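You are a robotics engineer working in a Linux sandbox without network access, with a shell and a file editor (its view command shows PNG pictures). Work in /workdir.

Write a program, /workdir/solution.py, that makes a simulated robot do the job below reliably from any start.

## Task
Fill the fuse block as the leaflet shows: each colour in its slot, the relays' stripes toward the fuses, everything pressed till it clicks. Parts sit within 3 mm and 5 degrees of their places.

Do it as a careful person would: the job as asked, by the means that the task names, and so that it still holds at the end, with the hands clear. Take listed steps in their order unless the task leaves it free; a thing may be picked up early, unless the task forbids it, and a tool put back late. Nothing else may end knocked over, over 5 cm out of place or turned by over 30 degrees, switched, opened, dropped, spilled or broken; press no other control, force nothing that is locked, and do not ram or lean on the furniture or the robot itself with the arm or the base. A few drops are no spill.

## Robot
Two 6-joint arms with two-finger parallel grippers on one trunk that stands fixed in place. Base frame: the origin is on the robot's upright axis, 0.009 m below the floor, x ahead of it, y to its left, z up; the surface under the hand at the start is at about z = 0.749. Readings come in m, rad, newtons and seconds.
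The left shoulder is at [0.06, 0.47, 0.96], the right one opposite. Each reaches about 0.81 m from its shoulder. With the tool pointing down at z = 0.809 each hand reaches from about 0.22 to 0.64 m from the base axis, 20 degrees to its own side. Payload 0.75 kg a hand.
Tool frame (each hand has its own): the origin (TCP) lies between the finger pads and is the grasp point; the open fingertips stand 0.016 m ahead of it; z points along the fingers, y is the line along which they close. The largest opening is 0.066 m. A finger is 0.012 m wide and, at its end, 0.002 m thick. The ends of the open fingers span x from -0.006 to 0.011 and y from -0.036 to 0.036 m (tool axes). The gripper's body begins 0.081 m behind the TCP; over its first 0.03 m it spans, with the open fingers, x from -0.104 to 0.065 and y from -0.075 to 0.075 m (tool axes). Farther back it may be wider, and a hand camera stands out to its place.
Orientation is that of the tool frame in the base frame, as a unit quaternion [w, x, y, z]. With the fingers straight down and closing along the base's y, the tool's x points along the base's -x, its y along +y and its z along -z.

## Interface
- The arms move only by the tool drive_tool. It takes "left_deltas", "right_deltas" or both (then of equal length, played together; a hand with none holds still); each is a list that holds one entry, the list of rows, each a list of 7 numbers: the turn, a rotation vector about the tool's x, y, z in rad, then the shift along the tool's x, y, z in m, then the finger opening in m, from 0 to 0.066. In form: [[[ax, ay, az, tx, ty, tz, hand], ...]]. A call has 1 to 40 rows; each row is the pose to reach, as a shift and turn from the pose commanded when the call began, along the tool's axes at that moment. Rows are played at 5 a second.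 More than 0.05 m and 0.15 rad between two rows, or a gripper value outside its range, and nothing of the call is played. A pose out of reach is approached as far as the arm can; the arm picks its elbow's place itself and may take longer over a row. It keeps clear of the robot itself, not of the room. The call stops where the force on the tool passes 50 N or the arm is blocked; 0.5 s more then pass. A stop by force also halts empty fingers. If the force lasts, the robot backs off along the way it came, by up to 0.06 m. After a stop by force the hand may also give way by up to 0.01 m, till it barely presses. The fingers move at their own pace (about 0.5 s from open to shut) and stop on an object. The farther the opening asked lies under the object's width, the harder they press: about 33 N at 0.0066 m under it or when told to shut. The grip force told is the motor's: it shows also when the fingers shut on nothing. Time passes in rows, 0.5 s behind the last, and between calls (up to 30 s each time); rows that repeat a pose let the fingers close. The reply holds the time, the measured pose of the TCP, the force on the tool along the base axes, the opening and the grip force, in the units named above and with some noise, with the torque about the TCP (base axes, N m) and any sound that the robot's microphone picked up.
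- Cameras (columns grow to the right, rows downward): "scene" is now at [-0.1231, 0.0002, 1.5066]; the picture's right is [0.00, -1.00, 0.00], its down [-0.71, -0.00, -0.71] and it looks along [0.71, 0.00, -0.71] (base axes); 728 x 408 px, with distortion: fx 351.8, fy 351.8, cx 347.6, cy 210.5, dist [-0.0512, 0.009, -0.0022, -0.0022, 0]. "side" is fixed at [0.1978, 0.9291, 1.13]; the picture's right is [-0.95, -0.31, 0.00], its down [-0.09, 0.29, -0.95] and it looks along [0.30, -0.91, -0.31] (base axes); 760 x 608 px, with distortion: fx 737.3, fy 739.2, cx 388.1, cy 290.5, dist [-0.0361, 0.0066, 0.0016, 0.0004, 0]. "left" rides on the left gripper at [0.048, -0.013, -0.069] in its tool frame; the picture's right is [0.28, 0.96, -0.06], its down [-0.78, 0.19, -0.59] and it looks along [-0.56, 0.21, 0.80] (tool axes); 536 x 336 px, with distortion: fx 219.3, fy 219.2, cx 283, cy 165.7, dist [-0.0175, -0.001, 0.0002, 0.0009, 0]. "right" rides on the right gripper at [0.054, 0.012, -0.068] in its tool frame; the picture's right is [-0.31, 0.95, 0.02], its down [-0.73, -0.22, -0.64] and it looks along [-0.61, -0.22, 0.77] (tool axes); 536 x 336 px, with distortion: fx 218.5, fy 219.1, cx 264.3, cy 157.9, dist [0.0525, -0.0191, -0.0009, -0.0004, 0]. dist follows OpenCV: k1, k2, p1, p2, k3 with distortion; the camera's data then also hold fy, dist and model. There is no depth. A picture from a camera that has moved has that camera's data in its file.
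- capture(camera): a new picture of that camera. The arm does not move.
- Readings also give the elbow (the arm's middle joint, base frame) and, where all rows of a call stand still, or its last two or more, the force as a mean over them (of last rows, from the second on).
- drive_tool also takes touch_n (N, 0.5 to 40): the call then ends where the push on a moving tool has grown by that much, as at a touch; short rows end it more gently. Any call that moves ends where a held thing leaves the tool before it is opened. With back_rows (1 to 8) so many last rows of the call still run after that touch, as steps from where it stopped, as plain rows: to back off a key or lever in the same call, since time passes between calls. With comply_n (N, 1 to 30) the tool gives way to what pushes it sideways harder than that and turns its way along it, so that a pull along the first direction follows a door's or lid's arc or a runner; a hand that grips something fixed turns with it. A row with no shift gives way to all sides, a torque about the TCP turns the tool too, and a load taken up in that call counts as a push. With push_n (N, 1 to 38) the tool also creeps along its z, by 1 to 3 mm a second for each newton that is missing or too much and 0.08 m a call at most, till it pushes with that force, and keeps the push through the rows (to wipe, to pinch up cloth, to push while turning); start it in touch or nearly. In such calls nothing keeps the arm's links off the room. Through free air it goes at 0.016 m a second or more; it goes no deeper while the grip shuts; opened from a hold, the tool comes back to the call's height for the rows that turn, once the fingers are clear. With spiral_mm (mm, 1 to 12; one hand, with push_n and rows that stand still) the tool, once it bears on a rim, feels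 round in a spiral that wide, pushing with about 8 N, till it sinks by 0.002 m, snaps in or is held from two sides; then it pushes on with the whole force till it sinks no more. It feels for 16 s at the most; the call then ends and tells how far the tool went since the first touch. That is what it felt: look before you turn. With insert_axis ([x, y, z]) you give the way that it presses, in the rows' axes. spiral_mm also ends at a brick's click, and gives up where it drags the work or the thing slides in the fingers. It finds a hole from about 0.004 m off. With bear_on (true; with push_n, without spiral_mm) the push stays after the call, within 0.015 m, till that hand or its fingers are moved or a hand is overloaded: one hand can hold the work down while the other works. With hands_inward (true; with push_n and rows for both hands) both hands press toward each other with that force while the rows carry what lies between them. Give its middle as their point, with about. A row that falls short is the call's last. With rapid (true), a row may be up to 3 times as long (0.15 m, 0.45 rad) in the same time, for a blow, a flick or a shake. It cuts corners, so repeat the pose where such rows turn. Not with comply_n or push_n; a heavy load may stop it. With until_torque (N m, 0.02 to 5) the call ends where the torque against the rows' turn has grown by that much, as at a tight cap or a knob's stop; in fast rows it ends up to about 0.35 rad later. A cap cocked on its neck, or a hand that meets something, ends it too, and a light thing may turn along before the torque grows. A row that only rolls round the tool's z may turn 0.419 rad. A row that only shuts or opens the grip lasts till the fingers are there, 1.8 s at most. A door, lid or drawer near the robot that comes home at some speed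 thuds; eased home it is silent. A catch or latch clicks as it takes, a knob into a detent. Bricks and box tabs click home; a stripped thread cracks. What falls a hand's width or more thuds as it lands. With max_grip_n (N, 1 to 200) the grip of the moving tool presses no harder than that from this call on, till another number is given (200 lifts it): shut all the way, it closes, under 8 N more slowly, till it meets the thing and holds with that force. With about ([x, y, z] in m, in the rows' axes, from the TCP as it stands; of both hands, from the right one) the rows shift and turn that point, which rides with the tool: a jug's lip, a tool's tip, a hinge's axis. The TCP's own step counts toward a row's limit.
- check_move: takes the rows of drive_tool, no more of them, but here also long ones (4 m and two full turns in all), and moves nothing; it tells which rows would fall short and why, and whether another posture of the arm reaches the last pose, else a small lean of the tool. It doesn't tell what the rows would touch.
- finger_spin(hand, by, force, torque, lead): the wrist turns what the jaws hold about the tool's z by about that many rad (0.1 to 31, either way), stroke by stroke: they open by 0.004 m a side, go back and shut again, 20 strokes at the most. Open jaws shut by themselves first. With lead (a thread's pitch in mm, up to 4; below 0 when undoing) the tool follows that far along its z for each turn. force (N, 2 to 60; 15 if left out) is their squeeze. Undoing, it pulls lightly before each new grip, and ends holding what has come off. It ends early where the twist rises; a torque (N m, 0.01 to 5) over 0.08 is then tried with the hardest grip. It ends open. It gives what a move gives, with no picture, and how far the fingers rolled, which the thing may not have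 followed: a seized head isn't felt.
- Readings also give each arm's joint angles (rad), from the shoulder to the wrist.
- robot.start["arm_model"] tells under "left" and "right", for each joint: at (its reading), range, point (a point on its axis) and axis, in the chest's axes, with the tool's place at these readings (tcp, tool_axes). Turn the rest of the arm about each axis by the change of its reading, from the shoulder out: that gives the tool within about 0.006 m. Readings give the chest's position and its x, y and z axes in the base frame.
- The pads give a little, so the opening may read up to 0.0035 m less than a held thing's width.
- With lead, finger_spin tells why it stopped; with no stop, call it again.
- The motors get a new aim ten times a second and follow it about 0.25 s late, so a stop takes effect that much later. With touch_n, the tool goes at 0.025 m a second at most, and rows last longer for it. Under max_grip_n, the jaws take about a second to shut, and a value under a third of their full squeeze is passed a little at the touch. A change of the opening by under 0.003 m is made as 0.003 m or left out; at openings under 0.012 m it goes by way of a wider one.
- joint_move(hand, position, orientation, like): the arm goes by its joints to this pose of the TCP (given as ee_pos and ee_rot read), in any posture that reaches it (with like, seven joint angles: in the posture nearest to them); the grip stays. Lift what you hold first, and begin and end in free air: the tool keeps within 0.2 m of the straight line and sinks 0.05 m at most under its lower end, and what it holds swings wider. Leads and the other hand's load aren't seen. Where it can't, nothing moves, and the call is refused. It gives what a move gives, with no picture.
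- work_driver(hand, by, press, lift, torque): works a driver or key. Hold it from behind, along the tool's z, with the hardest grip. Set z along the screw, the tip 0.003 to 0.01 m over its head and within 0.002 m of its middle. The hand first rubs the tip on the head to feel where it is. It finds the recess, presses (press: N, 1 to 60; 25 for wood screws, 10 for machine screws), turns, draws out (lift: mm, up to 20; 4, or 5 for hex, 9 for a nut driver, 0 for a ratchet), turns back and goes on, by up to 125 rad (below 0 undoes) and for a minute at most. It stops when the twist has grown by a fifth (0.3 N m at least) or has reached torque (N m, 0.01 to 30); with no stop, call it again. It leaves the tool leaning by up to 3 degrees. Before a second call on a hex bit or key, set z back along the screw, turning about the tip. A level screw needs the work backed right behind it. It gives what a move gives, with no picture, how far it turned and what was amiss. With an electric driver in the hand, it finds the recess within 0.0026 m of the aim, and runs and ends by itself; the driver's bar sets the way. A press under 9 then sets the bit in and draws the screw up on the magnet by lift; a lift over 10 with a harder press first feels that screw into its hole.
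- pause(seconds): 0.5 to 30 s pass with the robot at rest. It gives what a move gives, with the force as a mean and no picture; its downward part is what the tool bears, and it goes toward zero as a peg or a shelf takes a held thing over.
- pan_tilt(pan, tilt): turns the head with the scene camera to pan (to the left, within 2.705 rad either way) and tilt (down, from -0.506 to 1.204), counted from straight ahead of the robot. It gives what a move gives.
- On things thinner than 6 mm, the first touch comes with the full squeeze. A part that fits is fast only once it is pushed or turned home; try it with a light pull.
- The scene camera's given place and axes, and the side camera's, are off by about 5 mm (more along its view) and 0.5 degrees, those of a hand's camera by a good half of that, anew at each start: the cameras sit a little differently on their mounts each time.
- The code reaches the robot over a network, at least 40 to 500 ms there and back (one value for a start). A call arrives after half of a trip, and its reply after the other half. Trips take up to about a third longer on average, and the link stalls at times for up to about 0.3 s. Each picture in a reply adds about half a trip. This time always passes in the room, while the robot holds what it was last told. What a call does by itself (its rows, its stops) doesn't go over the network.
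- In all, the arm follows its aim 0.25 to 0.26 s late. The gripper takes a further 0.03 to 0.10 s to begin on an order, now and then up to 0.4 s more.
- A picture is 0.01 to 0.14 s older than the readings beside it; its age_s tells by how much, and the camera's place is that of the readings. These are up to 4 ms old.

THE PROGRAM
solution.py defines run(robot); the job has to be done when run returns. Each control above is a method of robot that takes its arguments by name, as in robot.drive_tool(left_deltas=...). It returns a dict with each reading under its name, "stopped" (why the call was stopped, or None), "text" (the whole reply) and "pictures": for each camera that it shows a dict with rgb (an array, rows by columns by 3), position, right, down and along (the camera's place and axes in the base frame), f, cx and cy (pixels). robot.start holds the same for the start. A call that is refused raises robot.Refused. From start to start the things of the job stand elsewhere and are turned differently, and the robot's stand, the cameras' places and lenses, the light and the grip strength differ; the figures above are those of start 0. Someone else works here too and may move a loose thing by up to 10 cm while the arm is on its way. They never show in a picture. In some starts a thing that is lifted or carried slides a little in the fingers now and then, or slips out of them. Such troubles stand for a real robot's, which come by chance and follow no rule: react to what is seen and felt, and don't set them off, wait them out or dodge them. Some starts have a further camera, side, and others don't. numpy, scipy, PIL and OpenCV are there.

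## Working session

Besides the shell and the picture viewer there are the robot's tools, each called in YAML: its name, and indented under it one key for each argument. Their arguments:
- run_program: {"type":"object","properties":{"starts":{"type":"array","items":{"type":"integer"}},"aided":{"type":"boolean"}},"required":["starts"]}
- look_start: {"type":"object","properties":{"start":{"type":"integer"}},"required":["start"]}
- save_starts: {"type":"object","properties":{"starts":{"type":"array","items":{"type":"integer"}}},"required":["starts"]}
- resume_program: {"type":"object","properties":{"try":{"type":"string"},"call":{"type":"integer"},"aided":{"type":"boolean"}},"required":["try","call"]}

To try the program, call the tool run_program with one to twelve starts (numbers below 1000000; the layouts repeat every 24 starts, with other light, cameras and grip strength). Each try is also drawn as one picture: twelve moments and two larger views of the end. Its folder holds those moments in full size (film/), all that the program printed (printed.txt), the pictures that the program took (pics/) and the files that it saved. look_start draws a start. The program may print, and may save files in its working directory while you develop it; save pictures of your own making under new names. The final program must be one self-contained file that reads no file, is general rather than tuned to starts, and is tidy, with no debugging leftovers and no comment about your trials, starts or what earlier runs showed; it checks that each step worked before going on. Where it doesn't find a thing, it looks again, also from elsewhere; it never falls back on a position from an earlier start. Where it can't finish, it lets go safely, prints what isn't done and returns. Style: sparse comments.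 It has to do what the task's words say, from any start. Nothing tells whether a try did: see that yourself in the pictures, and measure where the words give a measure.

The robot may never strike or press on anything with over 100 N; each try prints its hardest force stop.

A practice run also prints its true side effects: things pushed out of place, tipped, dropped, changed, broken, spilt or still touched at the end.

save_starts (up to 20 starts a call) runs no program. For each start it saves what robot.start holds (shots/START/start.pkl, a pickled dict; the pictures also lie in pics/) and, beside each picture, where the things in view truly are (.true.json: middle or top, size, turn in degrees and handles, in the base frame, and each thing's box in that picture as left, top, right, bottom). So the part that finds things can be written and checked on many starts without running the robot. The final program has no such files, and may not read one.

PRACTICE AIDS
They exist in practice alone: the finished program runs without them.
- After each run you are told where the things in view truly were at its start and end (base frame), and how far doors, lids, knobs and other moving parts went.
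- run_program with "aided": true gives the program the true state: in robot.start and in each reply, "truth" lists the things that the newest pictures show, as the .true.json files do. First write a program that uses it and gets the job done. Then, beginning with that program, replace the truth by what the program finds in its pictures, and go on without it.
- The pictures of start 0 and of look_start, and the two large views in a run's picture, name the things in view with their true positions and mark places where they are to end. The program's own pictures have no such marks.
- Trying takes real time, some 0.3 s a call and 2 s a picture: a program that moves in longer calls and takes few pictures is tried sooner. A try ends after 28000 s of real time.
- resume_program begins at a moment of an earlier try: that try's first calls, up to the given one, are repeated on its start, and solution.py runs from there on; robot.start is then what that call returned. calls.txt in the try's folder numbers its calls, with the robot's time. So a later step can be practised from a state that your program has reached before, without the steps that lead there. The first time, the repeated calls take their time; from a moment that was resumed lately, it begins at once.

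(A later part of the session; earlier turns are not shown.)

```bash
cd /workdir && cat src/50_trays.py src/55_parts.py src/58_leaflet.py; cat lib.py sm.py nt.sh fv.py
```

```text
# ---------------------------------------------------------------- the trays

PLATE = slab(85, 90, (0, 4))
TRAYS = [Shape([PLATE] + [slab(77, (y - 9.5, y + 9.5), (4, 22)) for y in (-66, -22, 22, 66)], 0.01),
         Shape([PLATE, slab(77, (41, 79), (4, 22)), slab(77, 19, (4, 22)), slab(3, (-63, -57), (4, 16))], 0.01)]
POCKETS = grid((-55, 0, 55), (0, 60), [35]) * MM


def find_trays(rig, overview, views=()):
    """The two blue trays: found by colour in an overview, then fitted to the edges in all views."""
    step = 0.002
    hue, saturation, _ = cv2.split(overview.hsv)
    plan, seen = ground_plan(overview, np.uint8((abs(hue - 218) < 25) & (saturation > 0.13)), rig.table + 0.004, step)
    blue = cv2.morphologyEx(plan * seen, cv2.MORPH_OPEN, np.ones((3, 3)))
    blue = cv2.morphologyEx(blue, cv2.MORPH_CLOSE, cv2.getStructuringElement(cv2.MORPH_ELLIPSE, (35, 35))).astype(np.float32)
    trays = []
    for _ in TRAYS:
        score, pixel, turn = find_pattern(blue, np.ones((84, 84), np.float32), np.arange(0, 90, 5) * DEG)
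        if score < 1500:
            break
        cv2.circle(blue, pixel, 75, 0, -1)
        centre = np.r_[AREA[0] + np.array(pixel) * step, rig.table]
        fits = [(shape, *rig.fit_standing(shape, pose(p=centre), [overview, *views], np.arange(0, 360, 2))) for shape in TRAYS]
        note("tray", score, np.round([f[2] for f in fits], 2), mm(max(fits, key=lambda fit: fit[2])[1][:3, 3] - centre))
        trays.append(max(fits, key=lambda fit: fit[2])[:2])
    return trays


# ---------------------------------------------------------------- the loose parts

COLOURS = "red", "orange", "yellow", "green", "blue", "black", "white"
RED, ORANGE, YELLOW, GREEN, BLUE, BLACK, WHITE, EDGY = range(8)
PART_HUES = np.array([4, 30, 55, 132, 218])
HUES = np.array([(-2, 17), (27, 11), (54, 15), (132, 32), (218, 24)])


def tints(hue):
    """How well hues match each of the bright colours."""
    return ramp(HUES[:, 1] - abs((hue[..., None] - HUES[:, 0] + 180) % 360 - 180), -3, 3).astype(np.float32)


def find_paints(rig, view):
    """Maps of where each colour, or else corners, show that the table, the trays and the block don't account for."""
    table, plate, rail, plain, gaudy = range(5)
    labels = np.zeros(view.size, np.uint8)
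    bodies = [(apply(T, solid), rail if i else plate) for shape, T in rig.trays for i, solid in enumerate(shape.solids)]
    bodies += [(apply(rig.block(), BLOCK.solids[1]), rail), (apply(rig.block(), BLOCK.solids[0]), plain)]
    sheet = apply(rig.leaflet, LEAFLET.points)
    bodies += [(apply(rig.block(), SEATS[-1] + drum(12, (0, 3))), gaudy), (np.r_[sheet, np.minimum(sheet, [9, 9, rig.table])], gaudy),
               (grid((0.1, 0.19), np.linspace(-0.62, 0.62, 30), (rig.table, rig.table + 0.06)), gaudy)]
    bodies += [(apply(rig.block() @ T, kind.shape.solids[0]), gaudy) for kind, T in rig.seated.values()]
    for points, label in bodies:
        view.cover(labels, points, value=label)
    may_be = [cv2.dilate(np.uint8(labels == label), np.ones((5, 5))) for label in range(5)]

    hue, saturation, value = cv2.split(view.hsv)
    small, bare = view.hsv[2::4, 2::4], ((labels == table) & (view.hidden == 0) & (abs(hue - 45) < 35) & (value > 0.5))[2::4, 2::4]
    weight = bare + np.float32(1e-4)
    for _ in range(3):
        wood = cv2.GaussianBlur(small * weight[..., None], (0, 0), 10) / cv2.GaussianBlur(weight, (0, 0), 10)[..., None]
        weight = (bare / (1 + norm((small - wood) / [10, 0.08, 0.4]) ** 4) + 1e-4).astype(np.float32)
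    wood_hue, wood_saturation, wood_value = cv2.split(cv2.resize(wood, view.size[::-1]))
    shade = 0.3 * np.clip(1 - value / wood_value, 0, 0.5)
    richer = ramp(saturation - wood_saturation - shade + 0.02 * np.clip(abs(hue - wood_hue) - 8, 0, 40), 0.07, 0.2)
    paler = ramp(saturation / (wood_saturation + 0.01), 0.7, 0.45)

    paints = np.zeros(view.size + (8,), np.float32)
    paints[..., :5] = tints(hue) * (ramp(saturation * np.minimum(1, 2.5 * value), 0.15, 0.35) * np.where(may_be[table], richer, 1))[..., None]
    paints[..., BLUE] *= np.where(may_be[plate], ramp(saturation, 0.5, 0.62), 1)
    neutral = ramp(saturation, 0.27, 0.17) * np.where(may_be[table], paler, 1) * (1 - may_be[rail])
    neutral *= 1 - may_be[plate] * tints(hue)[..., BLUE] * ramp(saturation, 0.08, 0.16)
    paints[..., BLACK] = np.maximum(ramp(value, 0.42, 0.28) * ramp(saturation * value, 0.2, 0.12), neutral * ramp(value, 1.1, 0.8))
    paints[..., WHITE] = neutral * ramp(value, 0.6, 0.9)
    paints[..., BLACK:] *= 1 - may_be[plain][..., None]
    paints[..., :BLACK] *= 1 - (may_be[plain] * ramp(saturation * value, 0.4, 0.25))[..., None]
    corners = sum(cv2.cornerMinEigenVal(layer, 7) for layer in cv2.split(view.lab))
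    corners *= cv2.erode(np.uint8((labels == table) & (view.hidden == 0)), np.ones((15, 15)))
    paints[..., EDGY] = 0.5 * cv2.morphologyEx(ramp(corners, 2.5, 8), cv2.MORPH_CLOSE, np.ones((21, 21)))
    view.paints = np.uint8(255 * paints * (1 - (may_be[gaudy] | view.hidden))[..., None])
    del view.lab, view.hsv


def spot_paints(rig, views):
    """Places where the views agree on a part-sized patch of one colour: strength, colour, point."""
    step, heights = 0.004, rig.table + np.array([5, 14, 24, 34, 58]) * MM
    votes = []
    for z in heights:
        total, weights = 0, 5
        points = ground_points(z, step)
        for view in views:
            pixels = view.project(points)
            weight = view.shows(pixels) * (view.depth(points) > 0.02) / np.clip(norm(points - view.T[:3, 3]), 0.15, 0.35) ** 2
            weight *= in_sight(points, view.T[:3, 3], BLOCK.boxes(rig.block())[:1] + LEAFLET.boxes(rig.leaflet)[:1])
            total, weights = total + sample(view.paints, pixels) * weight[..., None], weights + weight[..., None]
        share = (total / weights / 255).astype(np.float32)
        votes.append(cv2.GaussianBlur(share, (0, 0), 0.006 / step) - cv2.GaussianBlur(share, (0, 0), 0.03 / step))
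    votes = np.array(votes)
    peaks = np.argwhere((votes == ndimage.maximum_filter(votes, (7, 9, 9, 1))) & (votes > 0.15))
    return sorted(((votes[k, v, u, c], c, np.r_[AREA[0] + step * np.array([u, v]), heights[k]]) for k, v, u, c in peaks),
                  key=lambda spot: -spot[0])


def pale_places(rig):
    """Points over the trays and the block, against which black and white parts hardly show."""
    trays = [apply(T, grid(range(-75, 76, 25), range(-75, 76, 25), [30]) * MM) for shape, T in rig.trays if shape is TRAYS[1]]
    return np.concatenate(trays + [apply(rig.block(), grid(range(-125, 126, 25), range(-50, 51, 25), [15]) * MM)])


class Kind:
    """A sort of part. Its frame lies in the middle of its body, z away from the blades."""

    def __init__(self, name, body, blades, alike, same, colours, round_=False):
        self.name, self.colours, self.round = name, colours, round_
        self.body, self.shape = Shape([body], 0.006 - 0.002 * round_), Shape([body] + blades, 0.0022)
        self.half = body.max(0)
        self.travel = -self.shape.corners[:, 2].min() - self.half[2] if blades else STUD_HEIGHT
        self.alike, self.same = pose(alike), pose(same)
        self.core = grid(*[(-0.62, 0, 0.62) if round_ else (-0.8, -0.3, 0.3, 0.8)] * 3) * self.half

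    def lean(self, T):
        """How far it is from lying or standing level."""
        up = T[2, :3]
        return np.arccos(min(1, max(*abs(up), norm(up[:2]) * self.round)))

    def agree(self, A, B):
        return np.trace((inv(B) @ A @ self.same)[:, :3, :3], 0, 1, 2).max() > 2.91

    def turns(self):
        """All the ways that the body can lie, coarsely; the square ones come first."""
        angles = grid(np.arange(0, 91, 15), np.arange(0, 180, 180 if self.round else 15), np.arange(0, 360, 10))
        tilt, roll, yaw = angles[np.argsort((angles[:, :2] % 90 > 0).sum(1), kind="stable")].T * DEG
        turns = rot_z(yaw) @ rot_x(tilt) @ rot_z(roll)
        keys = (turns * [0, 0, 1] if self.round else turns).reshape(-1, 9)
        new, kept = np.ones(len(turns), bool), []
        while new.any():
            kept.append(turns[new.argmax()])
            new &= (keys @ (kept[-1] @ self.alike[:, :3, :3]).reshape(-1, 9).T).max(1) < (0.99 if self.round else 2.975)
        return np.array(kept)


def blade(x, y, along_x, width, z):
    a, b = (width / 2, 0.4) if along_x else (0.4, width / 2)
    return slab((x - a, x + a), (y - b, y + b), z)


HALF_TURNS = rot_z(np.array([0, np.pi]))
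ROLLS = np.concatenate([rot_x(flip) @ rot_z(np.arange(0, 180, 15) * DEG) for flip in (0, np.pi)])
FUSE = Kind("fuse", slab(14.6, 4.45, 10.8), [blade(x, 0, True, 8, (-23.5, -10.8)) for x in (-8, 8)],
            np.array([np.eye(3), rot_x(np.pi)]), HALF_TURNS, (RED, ORANGE, YELLOW, GREEN, BLUE))
RELAY = Kind("relay", slab(13.8, 13.8, 12.4),
             [blade(x, y, y > 5, 6.3, (-24.5, -12.5)) for x, y in ((0, 8.7), (-8.3, 1), (8.3, 1), (0, -7.9))]
             + [slab(11, (-12.4, -8.5), (12.72, 12.75))],
             Rotation.create_group("O").as_matrix(), np.eye(3)[None], (BLACK, WHITE))
CAN = Kind("can", drum(15, (-15.5, 15.5)), [blade(x, 0, False, 6.3, (-27.5, -15.5)) for x in (-5.9, 5.9)],
           ROLLS, HALF_TURNS, (WHITE,), True)
CAP = Kind("cap", drum(11, (-10, 10)), [], np.eye(3)[None], rot_z(np.arange(0, 360, 15) * DEG), (RED,), True)
KINDS = FUSE, RELAY, CAN, CAP
LEVEL, LOOSE = [0.004] * 3 + [0.004, 0.004, 0.2], [0.004] * 3 + [0.2] * 3
SURE = 0.75
STRIPE = grid(np.linspace(-9, 9, 7), [-10.5], [12.5]) * MM


class Part:
    """A loose part as fitted to some views: its pose, its colour and how well they bear it out."""

    def __init__(self, kind, T, share, views, boxes):
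        self.kind, self.T, self.share = kind, T, share
        self.failed, self.checked, self.plain = [], False, True
        patches = self.patches(kind.core, views, boxes)
        if kind in (FUSE, CAP):
            top = np.where(abs(T[2, :3]) == abs(T[2, :3]).max(), np.sign(T[2, :3]) * kind.half, kind.core)
            tones = np.array([np.median(np.c_[(h + 80) % 360 - 80, s][s >= np.median(s)], 0) for h, s, _ in self.patches(top, views, boxes)])
            hue, saturation = tones[tones[:, 0].argsort()].T
            weight = ramp(saturation, 0.35, 0.65) + 0.05 * saturation + 1e-6
            weight *= abs(hue - hue[np.searchsorted(weight.cumsum(), weight.sum() / 2)]) < 15
            self.hue = np.average(hue + np.clip(hue, 0, 50) * (saturation - 0.7) / 2, weights=weight)
            misses = abs(self.hue - PART_HUES)
            self.colour = min(kind.colours, key=lambda colour: misses[colour])
            self.plain = np.diff(np.sort(misses))[0] > 10 and weight.sum() > 0.9
            fills = [np.mean(np.maximum(tints(h)[:, self.colour] * ramp(s, 0.3, 0.65), 0.5 * ramp(s, 0.6, 0.7))) for h, s, _ in patches]
            self.fill = max(ramp(max(fills), 0.1, 0.4), ramp(share, 0.6, 0.8) * (self.colour in (ORANGE, YELLOW)))
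        else:
            _, saturation, value = np.concatenate(patches, 1)
            self.colour = BLACK if kind is RELAY and np.percentile(value, 25) < 0.78 else WHITE
            self.value = np.percentile(value, [25, 50, 75])
            self.fill = ramp(np.mean(ramp(saturation * np.minimum(value, 1), 0.3, 0.15)), 0.3, 0.7)
        self.stripe = self.stripe_evidence(views, boxes) if kind is RELAY else 0
        self.score = share + 0.15 * self.stripe + 0.1 * (kind is CAN) * ramp(share, 0.55, 0.7)
        self.worth = self.score - 0.5 * (1 - self.fill)

    def patches(self, points, views, boxes):
        """Hue, saturation and brightness at these points, for each view that shows them."""
        points = apply(self.T, points)
        seen = [(view, view.project(points[in_sight(points, view.T[:3, 3], boxes)])) for view in views]
        patches = [sample(view.hsv, pixels, None, cv2.INTER_NEAREST)[view.shows(pixels)] for view, pixels in seen if len(pixels)]
        return [patch.T for patch in patches if len(patch) > 5] or [np.array([[270], [0.35], [1]])]

    def explains(self, point, colour):
        """Whether a patch of colour at a point may be this part's body, blades or shadow."""
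        foreign = colour in (RED, GREEN, BLUE) and colour != self.colour
        return not foreign and norm(apply(self.T, self.kind.shape.points) - point).min() < 0.014

    def overlaps(self, other):
        points = apply(inv(self.T) @ other.T, other.kind.core)
        low, high = self.kind.shape.corners.min(0), self.kind.half
        return ((points > low) & (points < high)).all(1).mean() > 0.15

    def stripe_evidence(self, views, boxes):
        """From -1, where the views show no stripe at its place, to 1, where they do."""
        total, weights = 0, 0.5
        for view in views:
            points = apply(self.T, np.r_[STRIPE, STRIPE * [1, -1, 1]])
            pixels = view.project(points)
            weight = ramp(unit(view.T[:3, 3] - points[3]) @ self.T[:3, 2], 0.15, 0.5)
            weight *= np.mean(view.shows(pixels) & in_sight(points, view.T[:3, 3], boxes)) ** 2
            on, off = sample(view.lab, pixels)[:, 1].reshape(2, -1)
            total += weight * (2 * ramp(np.percentile(on, 25) - np.percentile(off, 75), 1, 8) - 1)
            weights += weight
        return total / weights


def fit_part(rig, kind, views, point, colour=None, reach=0.016, known=None):
    """The likeliest part of a kind near a point, or None."""
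    boxes = rig.fixtures()
    shifts = grid(*[np.arange(-reach, reach + MM, 0.002)] * 3)[::2]
    ball = (point + shifts)[:, None], np.array([kind.half.min()])
    room = rig.clearance(ball, boxes)
    shifts = shifts[(room > -0.006) & (room < 0.014)]
    if not len(shifts):
        return None
    appeal = -norm(shifts) * 5
    for view in views * (colour is not None):
        paint = cv2.GaussianBlur(view.paints[..., colour], (0, 0), 0.006 * view.f[0] / max(view.depth(point), 0.05))
        appeal += sample(paint, view.project(point + shifts)) / 255 / len(views)
    square, starts = abs(kind.turns[:, 2]).max(1) > 0.999, []
    for turns in (kind.turns[square], kind.turns[~square]):
        poses, near = pose(turns, point), shifts[np.argsort(-appeal)[:90000 // len(turns)]]
        scores = np.concatenate([rate(kind.body, views, chunk, near) for chunk in np.array_split(poses, 8)])
        starts.append(shifted(poses, near[scores.argmax(1)])[np.argsort(-scores.max(1))])

    parts = []
    for spread, starts in ((LEVEL, starts[0][:6]), (LOOSE, np.r_[starts[0][:2], starts[1][:4]])):
        bodies = sorted((refine(kind.body, views, T, spread, boxes=boxes) for T in starts), key=lambda body: -body[1])
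        tries = np.concatenate([T @ kind.alike for T, _ in bodies[:3 if kind is FUSE else 1]])
        for T in tries[apply(tries, kind.shape.corners)[..., 2].min(1) > rig.table - 0.009] if bodies[0][1] > 0.33 else ():
            T, share = refine(kind.shape, views, T, spread, boxes=boxes, reaches=(3, 2, 2))
            if spread is LOOSE:
                points = apply(T, kind.shape.points)
                propped = rig.clearance((points, np.zeros(len(points))), boxes, 0) < 0.006
                share -= 0.1 - 0.085 * propped * ramp(kind.lean(T), 4 * DEG, 8 * DEG)
            parts.append(Part(kind, T, share, views, boxes))
            parts[-1].score += 0.03 * (known is not None and kind.agree(T, known))
    if not parts:
        return None
    best = max(parts, key=lambda part: part.score)
    rivals = [part.score for part in parts if not kind.agree(part.T, best.T)]
    best.margin = best.score - max(rivals, default=0)
    return best


def views_of(rig, views, point, count):
    """A few of the views that show a point well, from sides that differ, cut down to its surroundings."""
    ring = point + grid((-0.016, 0, 0.016), (-0.016, 0, 0.016), [0.004])
    boxes = rig.fixtures()
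    places = np.array([view.T[:3, 3] for view in views])
    worth = np.array([np.mean(view.shows(view.project(ring)) & (view.depth(ring) > 0.03)) for view in views]) ** 3
    worth *= in_sight(ring, places[:, None], boxes).mean(1) * [view.f[0] for view in views] / norm(places - point)
    chosen = []
    while len(chosen) < count and worth.max() > 100:
        i = worth.argmax()
        chosen.append(views[i].around(point))
        worth *= ramp(norm(unit(places - point) - unit(places[i] - point)), 0.01, 0.4) ** 0.5
    return chosen


def find_parts(rig, views, spots, wanted):
    """The known parts and those that the views bear out at these spots, none overlapping a better one."""
    parts, tried = list(rig.parts), []
    for strength, colour, point in spots:
        for kind in KINDS:
            sure = [part for part in parts if part.worth > SURE]
            if (colour not in (*kind.colours, EDGY) or sum(part.kind is kind for part in sure) >= wanted[kind]
                    or any(part.explains(point, colour) for part in sure)
                    or any(other is kind and norm(place - point) < 0.008 for other, place in tried)):
                continue
            tried.append((kind, point))
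            shown = views_of(rig, views, point, 4)
            new = fit_part(rig, kind, shown, point, colour if strength and colour != EDGY else None) if len(shown) > 1 else None
            if new and new.worth > 0.5:
                rivals = [part for part in parts if part.overlaps(new) or new.overlaps(part)]
                if all(new.worth > part.worth for part in rivals):
                    parts = [part for part in parts if part not in rivals] + [new]
    return sorted(parts, key=lambda part: -part.worth)


# ---------------------------------------------------------------- the leaflet

SOCKETS = [RELAY] * 5 + [CAN] + [FUSE] * 11 + [CAP]
HUES_FROM_CAP = np.array([0, 15, 45, 132, 218])


def read_panel(view, leaflet):
    """The colour of each seat in the leaflet's view from above, or None if it isn't plain."""
    step = 0.0005
    xs, ys = np.arange(-0.11, 0.11, step), np.arange(-0.075, 0.075, step)
    pixels = view.project(apply(leaflet, LEAFLET_PANEL + grid([0], ys, xs)[:, ::-1])).reshape(len(ys), len(xs), 2)
    sheet, seen = sample(view.rgb, pixels).astype(np.float32), view.shows(pixels)
    light = np.where(seen, sheet.max(2) / np.percentile(sheet, 80) - 0.6, 0).astype(np.float32)
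    fits = []
    for scale in np.arange(0.33, 0.48, 0.015) / step:
        X, Y = np.meshgrid(*(np.arange(-round(half * scale), round(half * scale) + 1) / scale for half in (0.165, 0.09)))
        pattern = np.where((abs(X) < 0.145) & (abs(Y) < 0.071), -1, 1).astype(np.float32)
        for (x, y, _), kind in zip(SEATS, SOCKETS):
            pattern[(abs(X - x) < kind.half[0]) & (abs(Y - y) < kind.half[1])] = 0 if kind is RELAY else 3
        fits.append((*find_pattern(light, pattern / norm(pattern.ravel()), np.arange(-6, 7, 2) * DEG), scale))
    _, centre, turn, scale = max(fits)

    def patch(points):
        pixels = centre + (points @ rot_z(turn).T)[:, :2] * scale
        return sample(sheet, pixels)[sample(np.uint8(seen), pixels, 0) > 0]

    paper = np.median(patch(grid(np.arange(-0.14, 0.15, 0.01), (-0.087, 0.087), [0])), 0)
    patches = [patch(seat + grid(np.arange(-8, 9), np.arange(-8, 9), [0]) * MM) / paper for seat in SEATS]
    if min(map(len, patches)) < 150:
        return None
    strongest = [rgb[np.argsort(np.ptp(rgb, axis=1))[-50:]].mean(0) for rgb in patches]
    hue, saturation, _ = cv2.cvtColor(np.float32([strongest]), cv2.COLOR_RGB2HSV)[0].T
    bright = abs(wrap((hue[:, None] - hue[-1] - HUES_FROM_CAP) * DEG)).argmin(1)
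    colours = [WHITE if np.median(rgb) > 0.5 else BLACK for rgb in patches]
    colours = np.where((saturation > 0.35) & [kind is not RELAY for kind in SOCKETS], bright, colours).tolist()
    return colours if all(colour in kind.colours for colour, kind in zip(colours, SOCKETS)) else None


def read_leaflet(rig):
    for distance, arm in itertools.product((0.18, 0.22, 0.15, 0.26), rig.arms[::-1]):
        q, sight = rig.viewpoints(arm, apply(rig.leaflet, LEAFLET_PANEL + [0, 0, 0.01]), distance, 0.5)
        if len(q):
            view = rig.look(arm, q[np.argmax(sight @ rig.leaflet[:3, 2] - 0.02 * abs(q - arm.q).max(1))])
            colours = read_panel(view, rig.leaflet)
            if colours:
                return colours
    raise Trouble("the leaflet could not be read")
import os; os.environ["OPENBLAS_NUM_THREADS"]="1"
import glob,json,sys
for f in sorted(glob.glob('/workdir/src/[1-9]*.py'))+['/workdir/src/dbg.py']: exec(compile(open(f).read(),f,'exec'))
from mont import mont
S=[0,24,1,25,2,3,4,5,6,7,8,9,34,11,12,13,14,15,16,17,18,19,20,21,22,23]
def truth(s):
    T={}
    for f in glob.glob(f'/workdir/shots/{s}/pics/*.true.json'):
        for t in json.load(open(f))['things']: T[tuple(t['centre'])]=t
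    return list(T.values())
def start(s): return pickle.load(open(f'/workdir/shots/{s}/start.pkl','rb'))
class Fake:
    def __init__(s,n): s.start=start(n) if isinstance(n,int) else n

import os
if os.path.exists('/workdir/v/a.png'): os.remove('/workdir/v/a.png')
RUNS={int(d.split('start')[1]):d for d in sorted(glob.glob('/workdir/runs/01[678]_*'))}
def data(s): return load(RUNS[s]+'/data.pkl')
def prep(s):
    D=data(s); rig=D['rig']
    for v in D['cal']+D['leaf']+D['survey']+[v for t,vs in D['close'] for v in vs]+[D['scene'],D['scene2']]: v.T=rig.camera(v)
    return D,rig
def pmap(f,xs):
    import multiprocessing as mp
    with mp.get_context('fork').Pool(2) as p: return p.map(f,xs,1)
cv2.setNumThreads(0)
def prep2(s):
    D,rig=prep(s); grey={}
    D['all']=D['cal']+D['leaf']+D['survey']+[v for t,vs in D['close'] for v in vs]+[D['scene'],D['scene2']]
    P=apply(rig.block(),grid((-90,-45,0,45,90),(-60,-50,-40,-25,-5,10,40,60),[0])*MM)
    for arm in rig.arms+[None]:
        grey[arm]=np.median([np.median(sample(v.rgb,v.project(P))[v.shows(v.project(P))],0) for v in D['cal']+[D['scene']] if v.arm is arm],0)
    for v in D['all']: v.grey=grey[v.arm]
    f=f'/workdir/cache/trays{s}.pkl'
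    if not os.path.exists(f): pickle.dump([(TRAYS.index(sh),T) for sh,T in find_trays(rig,D['scene'],D['survey'])],open(f,'wb'))
    rig.trays=[(TRAYS[i],T) for i,T in pickle.load(open(f,'rb'))]
    rig.cast=0.
    f=f'/workdir/cache/leaf{s}.pkl'
    if not os.path.exists(f): rig.fit_leaflet(D['survey']+D['leaf']+[D['scene']]); pickle.dump(rig.leaflet,open(f,'wb'))
    rig.leaflet=pickle.load(open(f,'rb'))
    return D,rig
PAL=np.array([(255,0,0),(255,128,0),(255,255,0),(0,255,0),(0,80,255),(200,0,255),(255,255,255)])
def pv(v): return np.clip(v.paints@PAL,0,255).astype(np.uint8)
def check(r,s,n): return Un(io.BytesIO(load(f'/workdir/runs/{r:03d}_start{s}/check.pkl')[n])).load()
import sys,glob,re
# one line for each step
def steps(d):
    try: t=open(d+'/notes.txt').read()
    except: return []
    return re.split(r'(?m)^(?=\d+ [\d.]+ ====)',t)[1:]
def line(b):
    o=[]; L=b.strip().split('\n'); h=L[0].split(); o.append(f'{h[0]} s{h[4]} {h[6][:3]}-{h[5]}'); press=None
    for l in L[1:]:
        w=l.split()[2:]; r=' '.join(w)
        if not w: continue
        if w[0]!='press' and w[0]!='#' and press: o.append(press); press=None
        if w[0]=='inspect':
            f=re.findall(r' f(\d+)',r); o.append(f"I{w[1][0]}{w[2]}:{w[5][w[5].find('('):] if w[3].split('(')[0]==w[5].split('(')[0] else w[3]+'>'+w[5]}f{f[0] if f else ''}")
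        elif w[0]=='plan' and min(float(x) for x in w[1:-2])>60: o.append('inf')
        elif w[0]=='take': o.append(f'T{w[1]}/{w[3]}/{w[4]}'+(f'/L{w[6]}' if w[6]!='0' else '')+('y' if w[-2]=='8.9' else 'z' if float(w[-2])>33 else ''))
        elif w[0]=='hover' and float(w[1])<.55: o.append('hov'+w[1])
        elif w[0]=='held' and float(w[1])<.5: o.append('held'+w[1]+w[-1])
        elif w[0]=='height': o.append('h%.0f'%float(w[1]))
        elif w[0]=='press': press=f'P{w[1]}@{w[2]}'
        elif w[0]=='block' and w[1]=='0': o.append('b0')
        elif w[0]=='SEATED': o.append('OK')
        elif w[0] in('down','stock','stripes'): o.append(w[0])
        elif w[0].isupper() or w[0]=='tight': o.append(r[:60])
        elif w[0]=='#' and 'snap' not in r and not r.endswith(" N']"): o.append(r[:130])
    return ' '.join(o)
if __name__=='__main__':
  for a in sys.argv[1:]:
    r,_,ss=a.partition('/')
    for d in [f'runs/{int(r):03d}_start{s}' for s in ss.split(',')] if ss else sorted(glob.glob(f'runs/{int(r):03d}_*')):
        S=steps(d); print('##',d,S and S[-1].split('\n')[0])
        for b in S: print(line(b))
#!/bin/bash
# nt.sh run start from to
awk -v a=$3 -v b=$4 '$1>=a && $1<=b' /workdir/runs/$(printf %03d $1)_start$2/notes.txt | grep -v "N'\]$" | cut -c1-260
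# fv.py [-s size] [-f] run:idx,idx-idx ...
exec(open('lib.py').read())
def unfilm(v):
    v=copy.copy(v); v.rgb=cv2.imdecode(v.rgb,1); v.hidden=cv2.imdecode(v.hidden,0); return v
if __name__=='__main__':
    ims=[]; size=160; full=False; half=.032; bare=False
    for a in sys.argv[1:]:
        if a=='-f': full=True; continue
        if a=='-b': bare=True; continue
        if a[:2]=='-s': size=int(a[2:]); continue
        if a[:2]=='-h': half=float(a[2:]); continue
        r,ix=a.split(':'); r,s=r.split('/'); F=load(f'runs/{int(r):03d}_start{s}/film.pkl')
        for x in ix.split(','):
            x=x.split('-')
            for i in range(int(x[0]),min(len(F),int(x[-1])+1)):
                v,k,T=F[i]; v=unfilm(v)
                if full:
                    im=v.rgb.copy(); bare or draw(im,k.shape,v,T); cv2.putText(im,f'{s}:{i}',(2,12),0,.45,(255,0,255),1); ims.append(im)
                else: ims.append(crop(v,T[:3,3],[] if bare else [(k.shape,T)],size,half,f'{s}:{i}'))
    mont(ims,'v/a.png',min(len(ims),3 if full else 1600//size))
```

```bash
cd /workdir && python3 sm.py 22/1,6 | cut -c1-220; cat t14.py
```

```text
## runs/022_start1 988 1731.6 ==== seat 0 relay black cpu 263 wall 2684 rss 745
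82 s5 whi-can Ir3:(0.39,-0.26,t90,w0.86)f0 T0.4/40/50 h-2 h-7 P20@-1.3 OK
110 s3 bla-relay Ir3:(0.51,-0.39,t90,w0.90)f7 T4.8/20/70 down
130 s3 bla-relay Ir3:(0.27,0.00,t90,w0.88)f12 T0.5/43/47 h-6 P20@-1.2 OK
157 s2 bla-relay Ir3:(0.51,-0.19,t1,w0.96)f19 T0.7/34/34 h-6 P20@-1.5 OK
185 s1 whi-relay Ir3:(0.62,-0.22,t92,w0.82)f26 T14.0/45/50/L3 down
207 s1 whi-relay Il3:(0.27,0.00,t1,w1.00)f31 T0.6/28/28 h-4 P27@3.7 OK
235 s4 whi-relay Ir3:(0.51,-0.24,t0,w0.83)f38 T0.5/10/10 hov0.45 h-6 P20@-0.4 OK
264 s0 bla-relay Ir3:(0.57,-0.39,t90,w0.94)f45 T10.9/35/90/L4z down
283 s0 bla-relay Il3:(0.27,0.00,t90,w0.88)f50 T0.7/30/60 down
305 s0 bla-relay Il3:(0.27,0.00,t90,w0.84)f55 T0.7/30/60 down
325 s0 bla-relay Il3:(0.27,0.00,t90,w0.84)f60 T0.7/30/60 down
343 s0 bla-relay Il3:(0.27,-0.00,t90,w0.83)f65 T0.7/30/60 down
363 s0 bla-relay Il3:(0.27,0.00,t90,w0.87)f70 T0.7/30/60 down
381 s0 bla-relay Il3:(0.27,0.00,t90,w0.84)f75 T0.7/30/60 down
399 s0 bla-relay Il3:(0.27,0.00,t91,w0.80)f80 T0.7/31/60 down
418 s0 bla-relay Il3:(0.27,0.00,t90,w0.88)f85 T0.7/30/60 down
437 s0 bla-relay Il3:(0.27,0.00,t90,w0.87)f90 T0.7/30/60 down
457 s9 yel-fuse Il3:(0.53,0.34,t0,w0.88)f95 T0.6/28/28y h-5 P20@-2.9 OK
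483 s8 ora-fuse Il3:(0.55,0.24,t0,w0.90)f102 T0.7/20/20y h-5 P27@-3.0 OK
511 s10 red-fuse Il3:(0.55,0.29,t0,w0.88)f109 T0.9/34/34y h-6 P27@-3.3 OK
537 s7 gre-fuse Il3:(0.41,0.30,t90,w0.87)f116 T2.5/30/60 h-4 P20@-1.0 OK
562 s6 blu-fuse Il3:(0.51,0.24,t0,w0.84)f123 T0.7/10/10y held0.45f127 h-4 P27@7.4 TWIST 2 7.5 TWIST -2 7.4 P38@7.1 h-4 TAMP 9 f131 # drive_tool ['stops so far: 1, the hardest at 94 N', 'stopped in row 2 (left hand): the 
631 s6 blu-fuse Il3:(0.58,0.48,t90,w0.89)f138 T1.4/30/60 h-4 P33@-2.2 OK
660 s11 gre-fuse Il3:(0.73,0.36,t90,w0.89)f145 T10.2/38/90z down
680 s11 gre-fuse Ir3:(0.27,-0.08,t90,w0.92)f150 T2.3/36/54 h-4 P27@8.7 TWIST 2 8.8 TWIST -2 8.8 P38@8.5 h-4 TAMP 11 f158 # drive_tool ['stops so far: 2, the hardest at 94 N', 'stopped in row 2 (right hand): the force on 
741 s11 gre-fuse Ir3:(0.41,-0.06,t90,w0.82)f165 T3.9/56/34 h-3 P27@-0.8 OK
767 s15 blu-fuse Il3:(0.61,0.19,t90,w0.90)f172 T13.5/16/79z down
788 s15 blu-fuse Il3:(0.27,-0.08,t90,w0.90)f176 T1.7/30/60 h-2 h-4 P27@-1.7 OK
817 s16 ora-fuse Il4:(0.67,0.42,t90,w0.85)f183 T2.8/36/54 h-1 h-5 P33@-3.4 OK
851 s14 yel-fuse Il3:(0.52,0.46,t90,w0.86)f191 T1.6/30/60 h-4 P27@-1.7 OK
881 s13 red-fuse Il3:(0.60,0.42,t90,w0.85)f198 T7.4/10/80 down
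903 s13 red-fuse Il3:(0.27,-0.08,t90,w0.89)f203 T1.7/36/54 h-3 P27@-1.5 OK
931 s12 yel-fuse Il3:(0.48,0.40,t90,w0.84)f210 T4.5/30/60 h-1 h-4 P27@-0.8 OK
962 s17 red-cap Ir3:(0.69,-0.25,t0,w0.82)f217 T0.7/44/44 h-6 P20@-1.8 OK
988 s0 bla-relay
## runs/022_start6 935 1910.0 ==== seat 15 fuse blue cpu 291 wall 2954 rss 745
84 s5 whi-can Ir3:(0.64,-0.35,t90,w0.83)f0 T5.1/15/90 down
105 s5 whi-can Ir3:(0.27,0.00,t90,w0.83)f5 T0.4/43/47 h-4 P12@8.4 TWIST 7 8.7 TWIST -7 -1.0 P20@-2.0 OK
133 s1 whi-relay Ir3:(0.53,-0.29,t1,w0.98)f12 T4.0/46/47 h-5 P27@-0.4 OK
160 s0 bla-relay Ir3:(0.43,-0.38,t90,w0.86)f19 T8.2/41/90z down
178 s0 bla-relay Il3:(0.27,-0.00,t90,w0.87)f24 T0.8/30/60 down
200 s0 bla-relay Il3:(0.36,0.00,t90,w0.89)f29 T0.8/30/60 # drive_tool ['stopped in row 6 (left hand): the held thing left the tool; the commanded pose is now the measured one'] TROUBLE the part slipped out
214 s0 bla-relay Il3:(0.36,-0.00,t91,w0.91)f33 T0.8/31/60 down
235 s0 bla-relay Il3:(0.27,-0.00,t90,w0.87)f38 T0.8/30/60 down
255 s0 bla-relay Il3:(0.35,-0.00,t90,w0.92)f43 T0.8/30/60 down
273 s0 bla-relay Il3:(0.27,0.03,t90,w0.87)f48 T0.8/30/60 down
292 s0 bla-relay Il3:(0.35,0.00,t90,w0.90)f53 T0.8/30/60 down
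312 s0 bla-relay Il3:(0.27,0.03,t90,w0.89)f58 T0.8/30/60 down
331 s0 bla-relay Il3:(0.35,-0.00,t90,w0.92)f63 T0.8/30/60 down
350 s2 bla-relay Ir3:(0.27,0.03,t91,w0.76)f68 T1.1/31/60 down
373 s2 bla-relay Ir3:(0.35,-0.00,t90,w0.83)f73 T0.7/30/60 down
394 s2 bla-relay Ir3:(0.27,0.00,t90,w0.69)f78 T0.7/30/60 down
416 s2 bla-relay Ir3:(0.52,-0.34,t0,w0.87)f83 T1.6/34/34 h-7 P27@-2.6 OK
445 s3 bla-relay Ir3:(0.42,-0.30,t91,w0.75)f90 T0.7/49/47 hov0.3 held0.38f94 held0.32f95 h2 h2 h2 h1 FAILED f97 h2 h2 h2 h2 FAILED f100 TROUBLE the part would not go in down
490 s3 bla-relay Ir3:(0.27,0.01,t90,w0.82)f101 T0.8/49/41 hov0.37 h-4 P27@-0.2 OK
520 s4 whi-relay Ir3:(0.39,-0.25,t90,w0.86)f108 T1.4/49/41 h-2 h-2 h-3 h-3 FAILED f115 h-2 h-3 h-3 h-3 FAILED f118 TROUBLE the part would not go in down
567 s4 whi-relay Ir3:(0.27,0.00,t90,w0.85)f119 T1.4/49/41 h-2 h-3 P27@6.0 TWIST 2 5.5 TWIST -2 3.3 P33@1.5 OK
600 s7 gre-fuse Il3:(0.57,0.34,t90,w0.90)f126 T2.7/36/54 h-4 P27@-3.4 OK
630 s6 blu-fuse Il3:(0.58,0.15,t0,w0.86)f133 T0.8/41/41y h-4 P27@-1.0 OK
659 s8 ora-fuse Il3:(0.53,0.15,t0,w0.92)f140 T7.9/34/34y h-4 P27@7.9 TWIST 2 7.7 TWIST -2 4.0 P38@3.6 h-9 TAMP 7 f148 P20@827.6 TAMPED True [ 3.4 -5.2 0.9] f149 OK
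704 s9 yel-fuse Ir3:(0.41,0.14,t90,w0.85)f150 T3.4/36/54 h-5 P20@-1.3 OK
731 s10 red-fuse Il3:(0.38,0.31,t90,w0.88)f157 T7.2/10/80 down
752 s10 red-fuse Ir3:(0.27,-0.00,t90,w0.82)f162 T1.8/30/60 h-4 P27@-1.1 OK
781 s11 gre-fuse Il3:(0.57,0.10,t95,w0.77)f169 T12.4/24/105z down
801 s11 gre-fuse Ir3:(0.27,0.00,t90,w0.83)f173 T2.1/36/54 h-4 P27@-0.4 OK
832 s13 red-fuse Il3:(0.58,0.20,t0,w0.93)f180 T0.8/38/38y h-5 P27@-2.6 OK
860 s12 yel-fuse Il3:(0.70,0.29,t90,w0.95)f187 T2.1/49/41 h-3 P27@-2.7 OK
888 s14 yel-fuse Il3:(0.53,0.20,t0,w0.95)f194 T1.7/47/47y hov0.53 h-5 P27@-2.1 OK
915 s15 blu-fuse Il3:(0.60,0.30,t86,w0.83)f201 T8.9/15/90 down
935 s15 blu-fuse
import re,glob,sys
from sm import steps
for d in sorted(glob.glob(f'runs/{int(sys.argv[1]):03d}_*')):
    for b in steps(d):
        L=b.split('\n'); h=L[0].split()
        if h[5] not in sys.argv[2].split(','): continue
        t=[l for l in L if ' take ' in l]; P=[l.split(None,3)[3] for l in L if ' press ' in l]; H=[l.split(None,3)[3].replace(' False','') for l in L if ' height ' in l]
        if P: print(d.split('start')[1],h[0],h[5][0],t[0].split()[6],t[0].split()[-2],'|',*H[:3],'|',' '.join(f"{p.split()[0]}:{p.split()[1]}" for p in P[:5]),P[:5][-1].split()[-1][0])
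```

```bash
cd /workdir && python3 t14.py 22 fuse,cap,relay,can | cut -c1-200
```

```text
0 102 c 47 30.0 | -7.8 [ 0.4 -0.2] | 12:-0.4 20:-0.5 27:-1.4 T
0 132 r 54 27.6 | -3.3 [-0.3  0.2] | 12:5.9 20:5.2 27:4.5 33:0.3 T
0 160 r 50 27.6 | -1.4 [-1.2  1.4] -3.1 [-0.4  0.5] | 12:6.6 20:5.5 27:4.3 33:-0.0 T
0 189 r 28 27.6 | -2.0 [-0.8  0.1] -3.2 [-0.  -1.1] | 12:7.6 20:4.8 27:3.9 33:0.1 T
0 265 r 20 27.6 | -3.3 [0.1 0.5] | 12:6.7 20:5.2 27:4.6 33:0.1 T
0 316 r 38 27.6 | -3.4 [0.8 2. ] -3.8 [0.4 1.9] | 12:8.5 20:8.5 27:8.6 33:8.5 38:8.4 F
0 369 r 20 27.6 | -4.7 [-0.4  0.3] | 12:5.6 20:3.5 27:2.7 33:-1.7 T
0 398 f 34 8.9 | -4.0 [-0.8 -0. ] | 12:5.8 20:3.7 27:3.2 33:-0.7 T
0 427 f 50 29.2 | -4.3 [-0.2 -0.4] | 12:4.2 20:2.9 27:-1.8 T
0 455 f 44 8.9 | -4.6 [-0.7 -0.1] | 12:4.1 20:3.0 27:2.7 33:2.3 38:-2.1 T
0 505 f 41 29.2 | -5.3 [0.2 0.5] | 12:6.1 20:1.6 27:0.7 33:-3.6 T
0 558 f 41 29.2 | -3.7 [1.1 0.3] | 12:5.1 20:2.2 27:-3.0 T
0 586 f 41 29.2 | -3.6 [1.4 1. ] | 12:5.0 20:2.9 27:-1.5 T
0 612 f 50 29.2 | -5.7 [ 1.4 -0.5] | 12:0.0 20:-1.3 27:-6.2 T
0 662 f 44 29.2 | -4.9 [-1.2  0.3] | 12:3.1 20:1.2 27:-3.0 T
0 711 f 50 29.2 | -4.8 [-0.4  0.7] | 12:3.5 20:2.2 27:-1.6 T
0 740 f 47 29.2 | -5.1 [-0.8 -1. ] | 12:3.2 20:1.2 27:-3.0 T
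0 808 f 41 29.2 | -2.6 [0.3 1. ] -4.5 [-0.2  1.1] | 12:7.4 20:3.4 27:0.8 T
0 837 c 44 22.0 | -3.1 [1.9 0.1] -2.9 [ 2.3 -0.6] -3.9 [0.2 1.1] | 12:13.9 20:13.9 27:13.9 33:13.6 38:13.5 F
1 82 c 50 30.0 | -2.3 [-2.4  0.4] -6.9 [ 1.1 -0.4] | 12:0.4 20:-1.3 T
1 130 r 47 27.6 | -5.6 [ 0.1 -0.8] | 12:2.6 20:-1.2 T
1 157 r 34 27.6 | -6.1 [0.9 0.4] | 12:1.9 20:-1.5 T
1 207 r 28 27.6 | -3.5 [-1.3  0.9] | 12:6.7 20:4.3 27:3.7 T
1 235 r 10 27.6 | -6.4 [0.2 0. ] | 12:3.6 20:-0.4 T
1 457 f 28 8.9 | -5.1 [0.3 0.1] | 12:2.9 20:-2.9 T
1 483 f 20 8.9 | -4.6 [-1.1  0.1] | 12:3.4 20:1.8 27:-3.0 T
1 511 f 34 8.9 | -5.5 [1.7 0.5] | 12:3.1 20:0.9 27:-3.3 T
1 537 f 60 29.2 | -3.9 [0.8 0.7] | 12:4.2 20:-1.0 T
1 562 f 10 8.9 | -4.3 [1.1 1.8] -3.9 [0.9 2.2] | 12:7.6 20:7.6 27:7.4 33:7.2 38:7.1 F
1 631 f 60 29.2 | -4.0 [-0.5  0.9] | 12:7.5 20:3.8 27:1.6 33:-2.2 T
1 680 f 54 29.2 | -3.7 [-3.5 -1.3] -4.3 [-6.2 -0.4] | 12:8.7 20:8.7 27:8.7 33:8.6 38:8.5 F
1 741 f 34 29.2 | -3.1 [0.7 0.1] | 12:6.1 20:4.0 27:-0.8 T
1 788 f 60 29.2 | -2.3 [2.1 1.8] -3.6 [1.7 0.9] | 12:7.6 20:3.5 27:-1.7 T
1 817 f 54 29.2 | -1.3 [2.1 2.6] -4.6 [1.4 0.8] | 12:5.6 20:2.4 27:1.5 33:-3.4 T
1 851 f 60 29.2 | -4.0 [0.4 1. ] | 12:6.6 20:3.5 27:-1.7 T
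1 903 f 54 29.2 | -3.3 [1.5 0.9] | 12:4.8 20:3.2 27:-1.5 T
1 931 f 60 29.2 | -1.0 [-2.6 -2.7] -4.3 [-0.8 -0.5] | 12:5.1 20:0.6 27:-0.8 T
1 962 c 44 22.0 | -5.9 [-0.6 -0.4] | 12:3.8 20:-1.8 T
3 82 c 50 30.0 | -3.9 [ 0.6 -0.8] | 12:-0.6 20:-1.2 27:-2.0 33:-8.1 T
3 129 r 34 27.6 | -3.5 [-0.1  0.6] | 12:5.3 20:0.3 T
3 155 r 28 27.6 | -4.8 [0.4 0.1] | 12:4.7 20:-0.3 T
3 182 r 28 27.6 | -4.4 [-0.1 -0. ] | 12:5.0 20:-0.5 T
3 208 r 47 27.6 | -4.3 [0.5 0.1] | 12:4.9 20:-0.7 T
3 281 r 47 27.6 | -3.8 [-1.1  1.4] | 12:3.9 20:-2.0 T
3 307 f 60 29.2 | -4.0 [1.1 1. ] | 12:3.2 20:-2.0 T
3 335 f 41 29.2 | -4.4 [-0.5  0.4] | 12:3.4 20:1.3 27:-3.8 T
3 364 f 10 8.9 | -4.5 [ 0.4 -0.1] | 12:5.2 20:3.0 27:-1.7 T
3 392 f 54 29.2 | -4.5 [-0.9  1. ] | 12:5.2 20:1.5 27:-2.7 T
3 419 f 10 8.9 | -3.4 [ 2.3 -1.6] -3.5 [ 2.3 -1.3] | 12:9.3 20:9.1 27:9.1 33:8.8 38:8.8 F
3 481 f 60 29.2 | -4.1 [-0.3  0.7] | 12:4.7 20:2.6 27:-1.7 T
3 511 f 38 29.2 | -5.0 [0.3 0.1] | 12:4.5 20:2.5 27:-2.0 T
3 561 f 38 29.2 | -4.5 [ 0.1 -0.7] | 12:6.4 20:0.7 27:-3.4 T
3 589 f 10 8.9 | -5.9 [ 0.1 -0. ] | 12:3.6 20:1.8 27:-2.3 T
3 722 f 38 29.2 | -4.3 [ 0.3 -0.1] | 12:5.5 20:2.8 27:-1.2 T
3 748 f 10 8.9 | -5.0 [0.5 0.1] | 12:6.2 20:3.6 27:1.9 33:-2.2 T
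3 779 c 44 22.0 | -4.7 [-0.5 -0. ] -19.4 [-0.4 -1. ] | 12:4.3 20:-1.2 27:-3.6 33:-3.6 38:-3.7 F
4 82 c 50 30.0 | -5.5 [ 0.4 -0.3] | 12:-0.9 T
4 128 r 50 27.6 | -1.2 [-0.7  0.6] -5.1 [ 0.1 -0.1] | 12:2.4 T
4 152 r 34 27.6 | -3.6 [ 0.1 -0.1] | 12:5.0 20:0.4 T
4 216 r 38 27.6 | -5.6 [ 0.5 -0.2] | 12:3.1 20:-1.3 T
4 240 r 44 27.6 | -4.7 [-0.5 -0.1] | 12:3.5 20:-0.3 T
4 265 r 20 27.6 | -5.3 [0.4 0.4] | 12:1.8 T
4 289 f 34 29.2 | -4.7 [0.2 0.9] | 12:3.9 20:1.8 27:-2.8 T
4 338 f 44 29.2 | -4.2 [0. 0.] | 12:4.5 20:-1.0 27:-3.5 T
4 365 f 44 8.9 | -4.0 [0.4 0.9] | 12:3.4 20:-2.8 T
4 391 f 60 29.2 | -3.1 [-1.8 -0.7] | 12:3.7 20:-1.7 T
4 417 f 60 29.2 | -4.0 [-0.5  1. ] | 12:3.4 20:0.8 27:-2.7 T
4 445 f 47 29.2 | -4.9 [-0.1 -0. ] | 12:4.6 20:0.8 T
4 471 f 41 29.2 | -1.3 [1.5 2.1] -5.1 [-0.   0.8] | 12:5.9 20:-1.1 T
4 508 f 28 8.9 | -5.4 [ 0.  -0.6] | 12:2.9 20:-3.1 T
4 534 f 41 29.2 | -6.3 [-0.5 -0.6] | 12:2.4 20:-3.7 T
4 561 f 20 8.9 | -4.7 [-0.7  0.3] | 12:3.1 20:-2.5 T
4 605 f 41 29.2 | -6.4 [ 0.6 -0.4] | 12:0.8 20:-4.0 T
4 632 c 44 22.0 | -7.6 [-0.4 -0.3] | 12:2.0 20:-1.7 T
5 82 c 47 30.0 | -6.8 [0.2 0.2] | 12:-0.1 20:-0.6 27:-1.1 33:-2.4 T
5 110 r 50 27.6 | -2.5 [0.  1.6] -2.9 [0.2 0.8] -3.0 [ 0.1 -0.6] | 12:9.0 20:8.8 27:8.7 33:6.0 38:5.9 F
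5 164 r 47 27.6 | -3.8 [1.2 0.8] | 12:5.1 20:2.9 27:-1.8 T
5 195 r 47 27.6 | -1.3 [-0.1  1.8] -3.8 [-0.4 -0.4] -7.1 [ 0.2 -0.7] | 12:7.5 20:7.1 27:6.4 33:4.5 38:3.6 F
5 259 r 54 27.6 | -3.3 [0.4 0.6] | 12:4.8 20:3.0 27:1.8 33:-2.5 T
5 347 r 28 27.6 | -2.3 [ 0.6 -0.6] -3.7 [-0.1 -0.1] | 12:7.0 20:4.7 27:2.9 33:-1.3 T
5 451 r 38 27.6 | -3.9 [0.1 0.8] | 12:5.5 20:3.7 27:2.4 33:-2.7 T
5 488 f 54 29.2 | -2.6 [-1.5 -0.8] -4.7 [ 0.5 -0.3] | 12:5.0 20:2.0 27:-2.2 T
5 554 f 60 29.2 | -5.2 [ 0.2 -0.7] | 12:3.5 20:-0.9 T
5 595 f 60 29.2 | -4.2 [-0.4 -0.8] | 12:4.0 20:-2.2 T
5 643 f 38 29.2 | -2.8 [ 1.3 -0.3] -6.0 [0.4 0.5] | 12:3.0 20:-1.2 T
5 671 f 38 29.2 | -6.2 [1.8 0.4] | 12:0.9 20:-4.4 T
5 698 f 10 8.9 | -4.2 [1.3 0.5] | 12:4.1 20:1.9 27:-2.9 T
5 749 f 60 29.2 | -4.7 [-0.  -0.5] | 12:2.8 20:-2.3 T
5 796 f 38 29.2 | -3.6 [-1.2 -0.2] | 12:3.0 20:-2.1 T
5 822 f 41 8.9 | -7.1 [-1.1  0.2] | 12:1.6 20:-0.8 27:-5.1 T
5 850 f 10 8.9 | -5.3 [-0.  -0.1] | 12:4.7 20:0.9 27:-2.7 T
5 877 f 60 29.2 | -4.9 [-0.2 -0.4] | 12:4.0 20:-1.8 T
5 903 c 44 22.0 | -2.9 [-0.4  1.7] -7.0 [-0.8 -1. ] | 12:2.7 20:-1.0 27:-2.4 T
6 105 c 47 30.0 | -3.7 [ 0.2 -0.1] | 12:8.4 20:-2.0 T
6 133 r 47 27.6 | -4.6 [-0.5  0.4] | 12:4.7 20:3.6 27:-0.4 T
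6 416 r 34 27.6 | -7.1 [0.5 0.8] | 12:3.1 20:2.2 27:-2.6 T
6 490 r 41 27.6 | -4.0 [-0.4 -0.5] | 12:5.4 20:4.2 27:-0.2 T
6 567 r 41 27.6 | -2.5 [-0.4  0.4] -3.1 [-0.5  0.9] | 12:7.2 20:6.6 27:6.0 33:1.5 T
6 600 f 54 29.2 | -3.5 [0.8 2.1] | 12:6.4 20:1.7 27:-3.4 T
6 630 f 41 8.9 | -3.9 [-0.2 -0. ] | 12:4.8 20:3.4 27:-1.0 T
6 659 f 34 8.9 | -4.5 [-0.1 -1.1] -9.1 [ 0.1 -0.4] | 12:8.1 20:8.1 27:7.9 33:3.6 38:3.6 F
6 704 f 54 29.2 | -5.0 [ 0.9 -0.3] | 12:3.8 20:-1.3 T
6 752 f 60 29.2 | -4.2 [-0.1  0.3] | 12:5.1 20:1.4 27:-1.1 T
6 801 f 54 29.2 | -4.1 [0.7 1. ] | 12:6.1 20:3.8 27:-0.4 T
6 832 f 38 8.9 | -4.9 [-1.6  0.4] | 12:3.8 20:1.3 27:-2.6 T
6 860 f 41 29.2 | -3.4 [1.9 1.2] | 12:3.9 20:1.5 27:-2.7 T
6 888 f 47 8.9 | -5.2 [ 0.4 -0.6] | 12:4.4 20:2.5 27:-2.1 T
```

```bash
cd /workdir && ./nt.sh 22 1 580 612; echo; ./nt.sh 22 1 698 728
```

```text
581 1044.0   held 0.73 [-0.  -0.  -0.1] [ 0. -0.  0.] f129
581 1044.0   block 7 5.4 [ 0.2 -0.1 -0.   1. ]
582 1045.9     settle [-0.9 -0.3  0.9]
583 1047.0     settle [ 0.  -0.9  1.8]
584 1048.1     settle [-0.2 -0.6  0.3]
585 1050.0   height -4.3 [1.1 1.8] False
586 1051.2   press 12 7.6 [-0.6, 2.1, 13.8] False
587 1052.2   press 20 7.6 [-7.1, 6.1, 20.7] False
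588 1053.4   press 27 7.4 [-2.5, 2.1, 28.3] False
589 1054.7   TWIST 2 7.5
590 1056.2   TWIST -2 7.4
591 1057.5   press 33 7.2 [-6.8, 2.4, 35.4] False
592 1058.6   press 38 7.1 [-9.1, 5.3, 37.0] False
594 1059.5   held 0.67 [-0.1  0.  -0. ] [ 0. -0.  0.] f130
594 1059.5   height -3.9 [0.9 2.2] False
598 1064.3   TAMP 9 f131
599 1066.4     settle [-0.3  0.5  1.6]
601 1069.8   press 20 832.7 [1.0, -0.8, 20.0] False
602 1071.0   press 27 832.3 [1.4, -1.8, 25.6] False
603 1072.2   press 33 831.8 [-1.8, 1.4, 30.1] False
604 1073.3   press 38 830.0 [-0.7, 0.9, 30.0] False
605 1074.5    # drive_tool ['stops so far: 1, the hardest at 94 N', 'stopped in row 2 (left hand): the force on the tool passed its limit at 94 N (the readings are from after the stop); the commanded pose is now the measured one']
606 1074.5   TAMPED False [  6.3   4.4 -21.1] f132

699 1240.7   held 0.76 [-0.2 -0.2  0.5] [ 0.   0.2 -0.1] f155
699 1240.7   block 8 1.7 [ 0.2 -0.2  0.   6.1]
701 1242.9   held 0.72 [-0.4 -0.1  0.7] [ 0.   0.1 -0.1] f156
701 1242.9   block 9 7.6 [-0.1  0.4 -0.1  1. ]
702 1244.9     settle [3.  1.  4.5]
703 1246.0     settle [2.5 1.4 3.2]
704 1247.1     settle [2.4 0.7 2.6]
705 1248.8   height -3.7 [-3.5 -1.3] False
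706 1249.9   press 12 8.7 [1.6, 4.7, 13.2] False
707 1251.0   press 20 8.7 [0.1, 2.1, 20.6] False
708 1252.1   press 27 8.7 [-2.1, 2.2, 29.6] False
709 1253.4   TWIST 2 8.8
710 1255.0   TWIST -2 8.8
711 1256.2   press 33 8.6 [-1.8, 2.4, 36.7] False
712 1257.2   press 38 8.5 [-3.0, 2.8, 41.8] False
714 1258.2   held 0.73 [-0.4 -0.1  0.3] [ 0.   0.1 -0. ] f157
714 1258.2   height -4.3 [-6.2 -0.4] False
718 1264.2   TAMP 11 f158
719 1266.1     settle [2.5 1.1 5. ]
720 1267.2     settle [1.7 0.3 2.6]
721 1268.5     settle [ 0.6 -0.7  1.5]
723 1271.8   press 20 798.5 [-1.3, -3.8, 13.4] False
724 1272.9   press 27 798.2 [5.0, 5.5, 30.2] False
725 1274.0   press 33 798.0 [4.3, 5.1, 40.2] False
726 1275.1   press 38 798.0 [1.0, 1.3, 46.5] False
727 1276.2    # drive_tool ['stops so far: 2, the hardest at 94 N', 'stopped in row 2 (right hand): the force on the tool passed its limit at 55 N (the readings are from after the stop); the commanded pose is now the measured one']
728 1276.2   TAMPED False [ -8.4 -10.7 -21.3] f159
```

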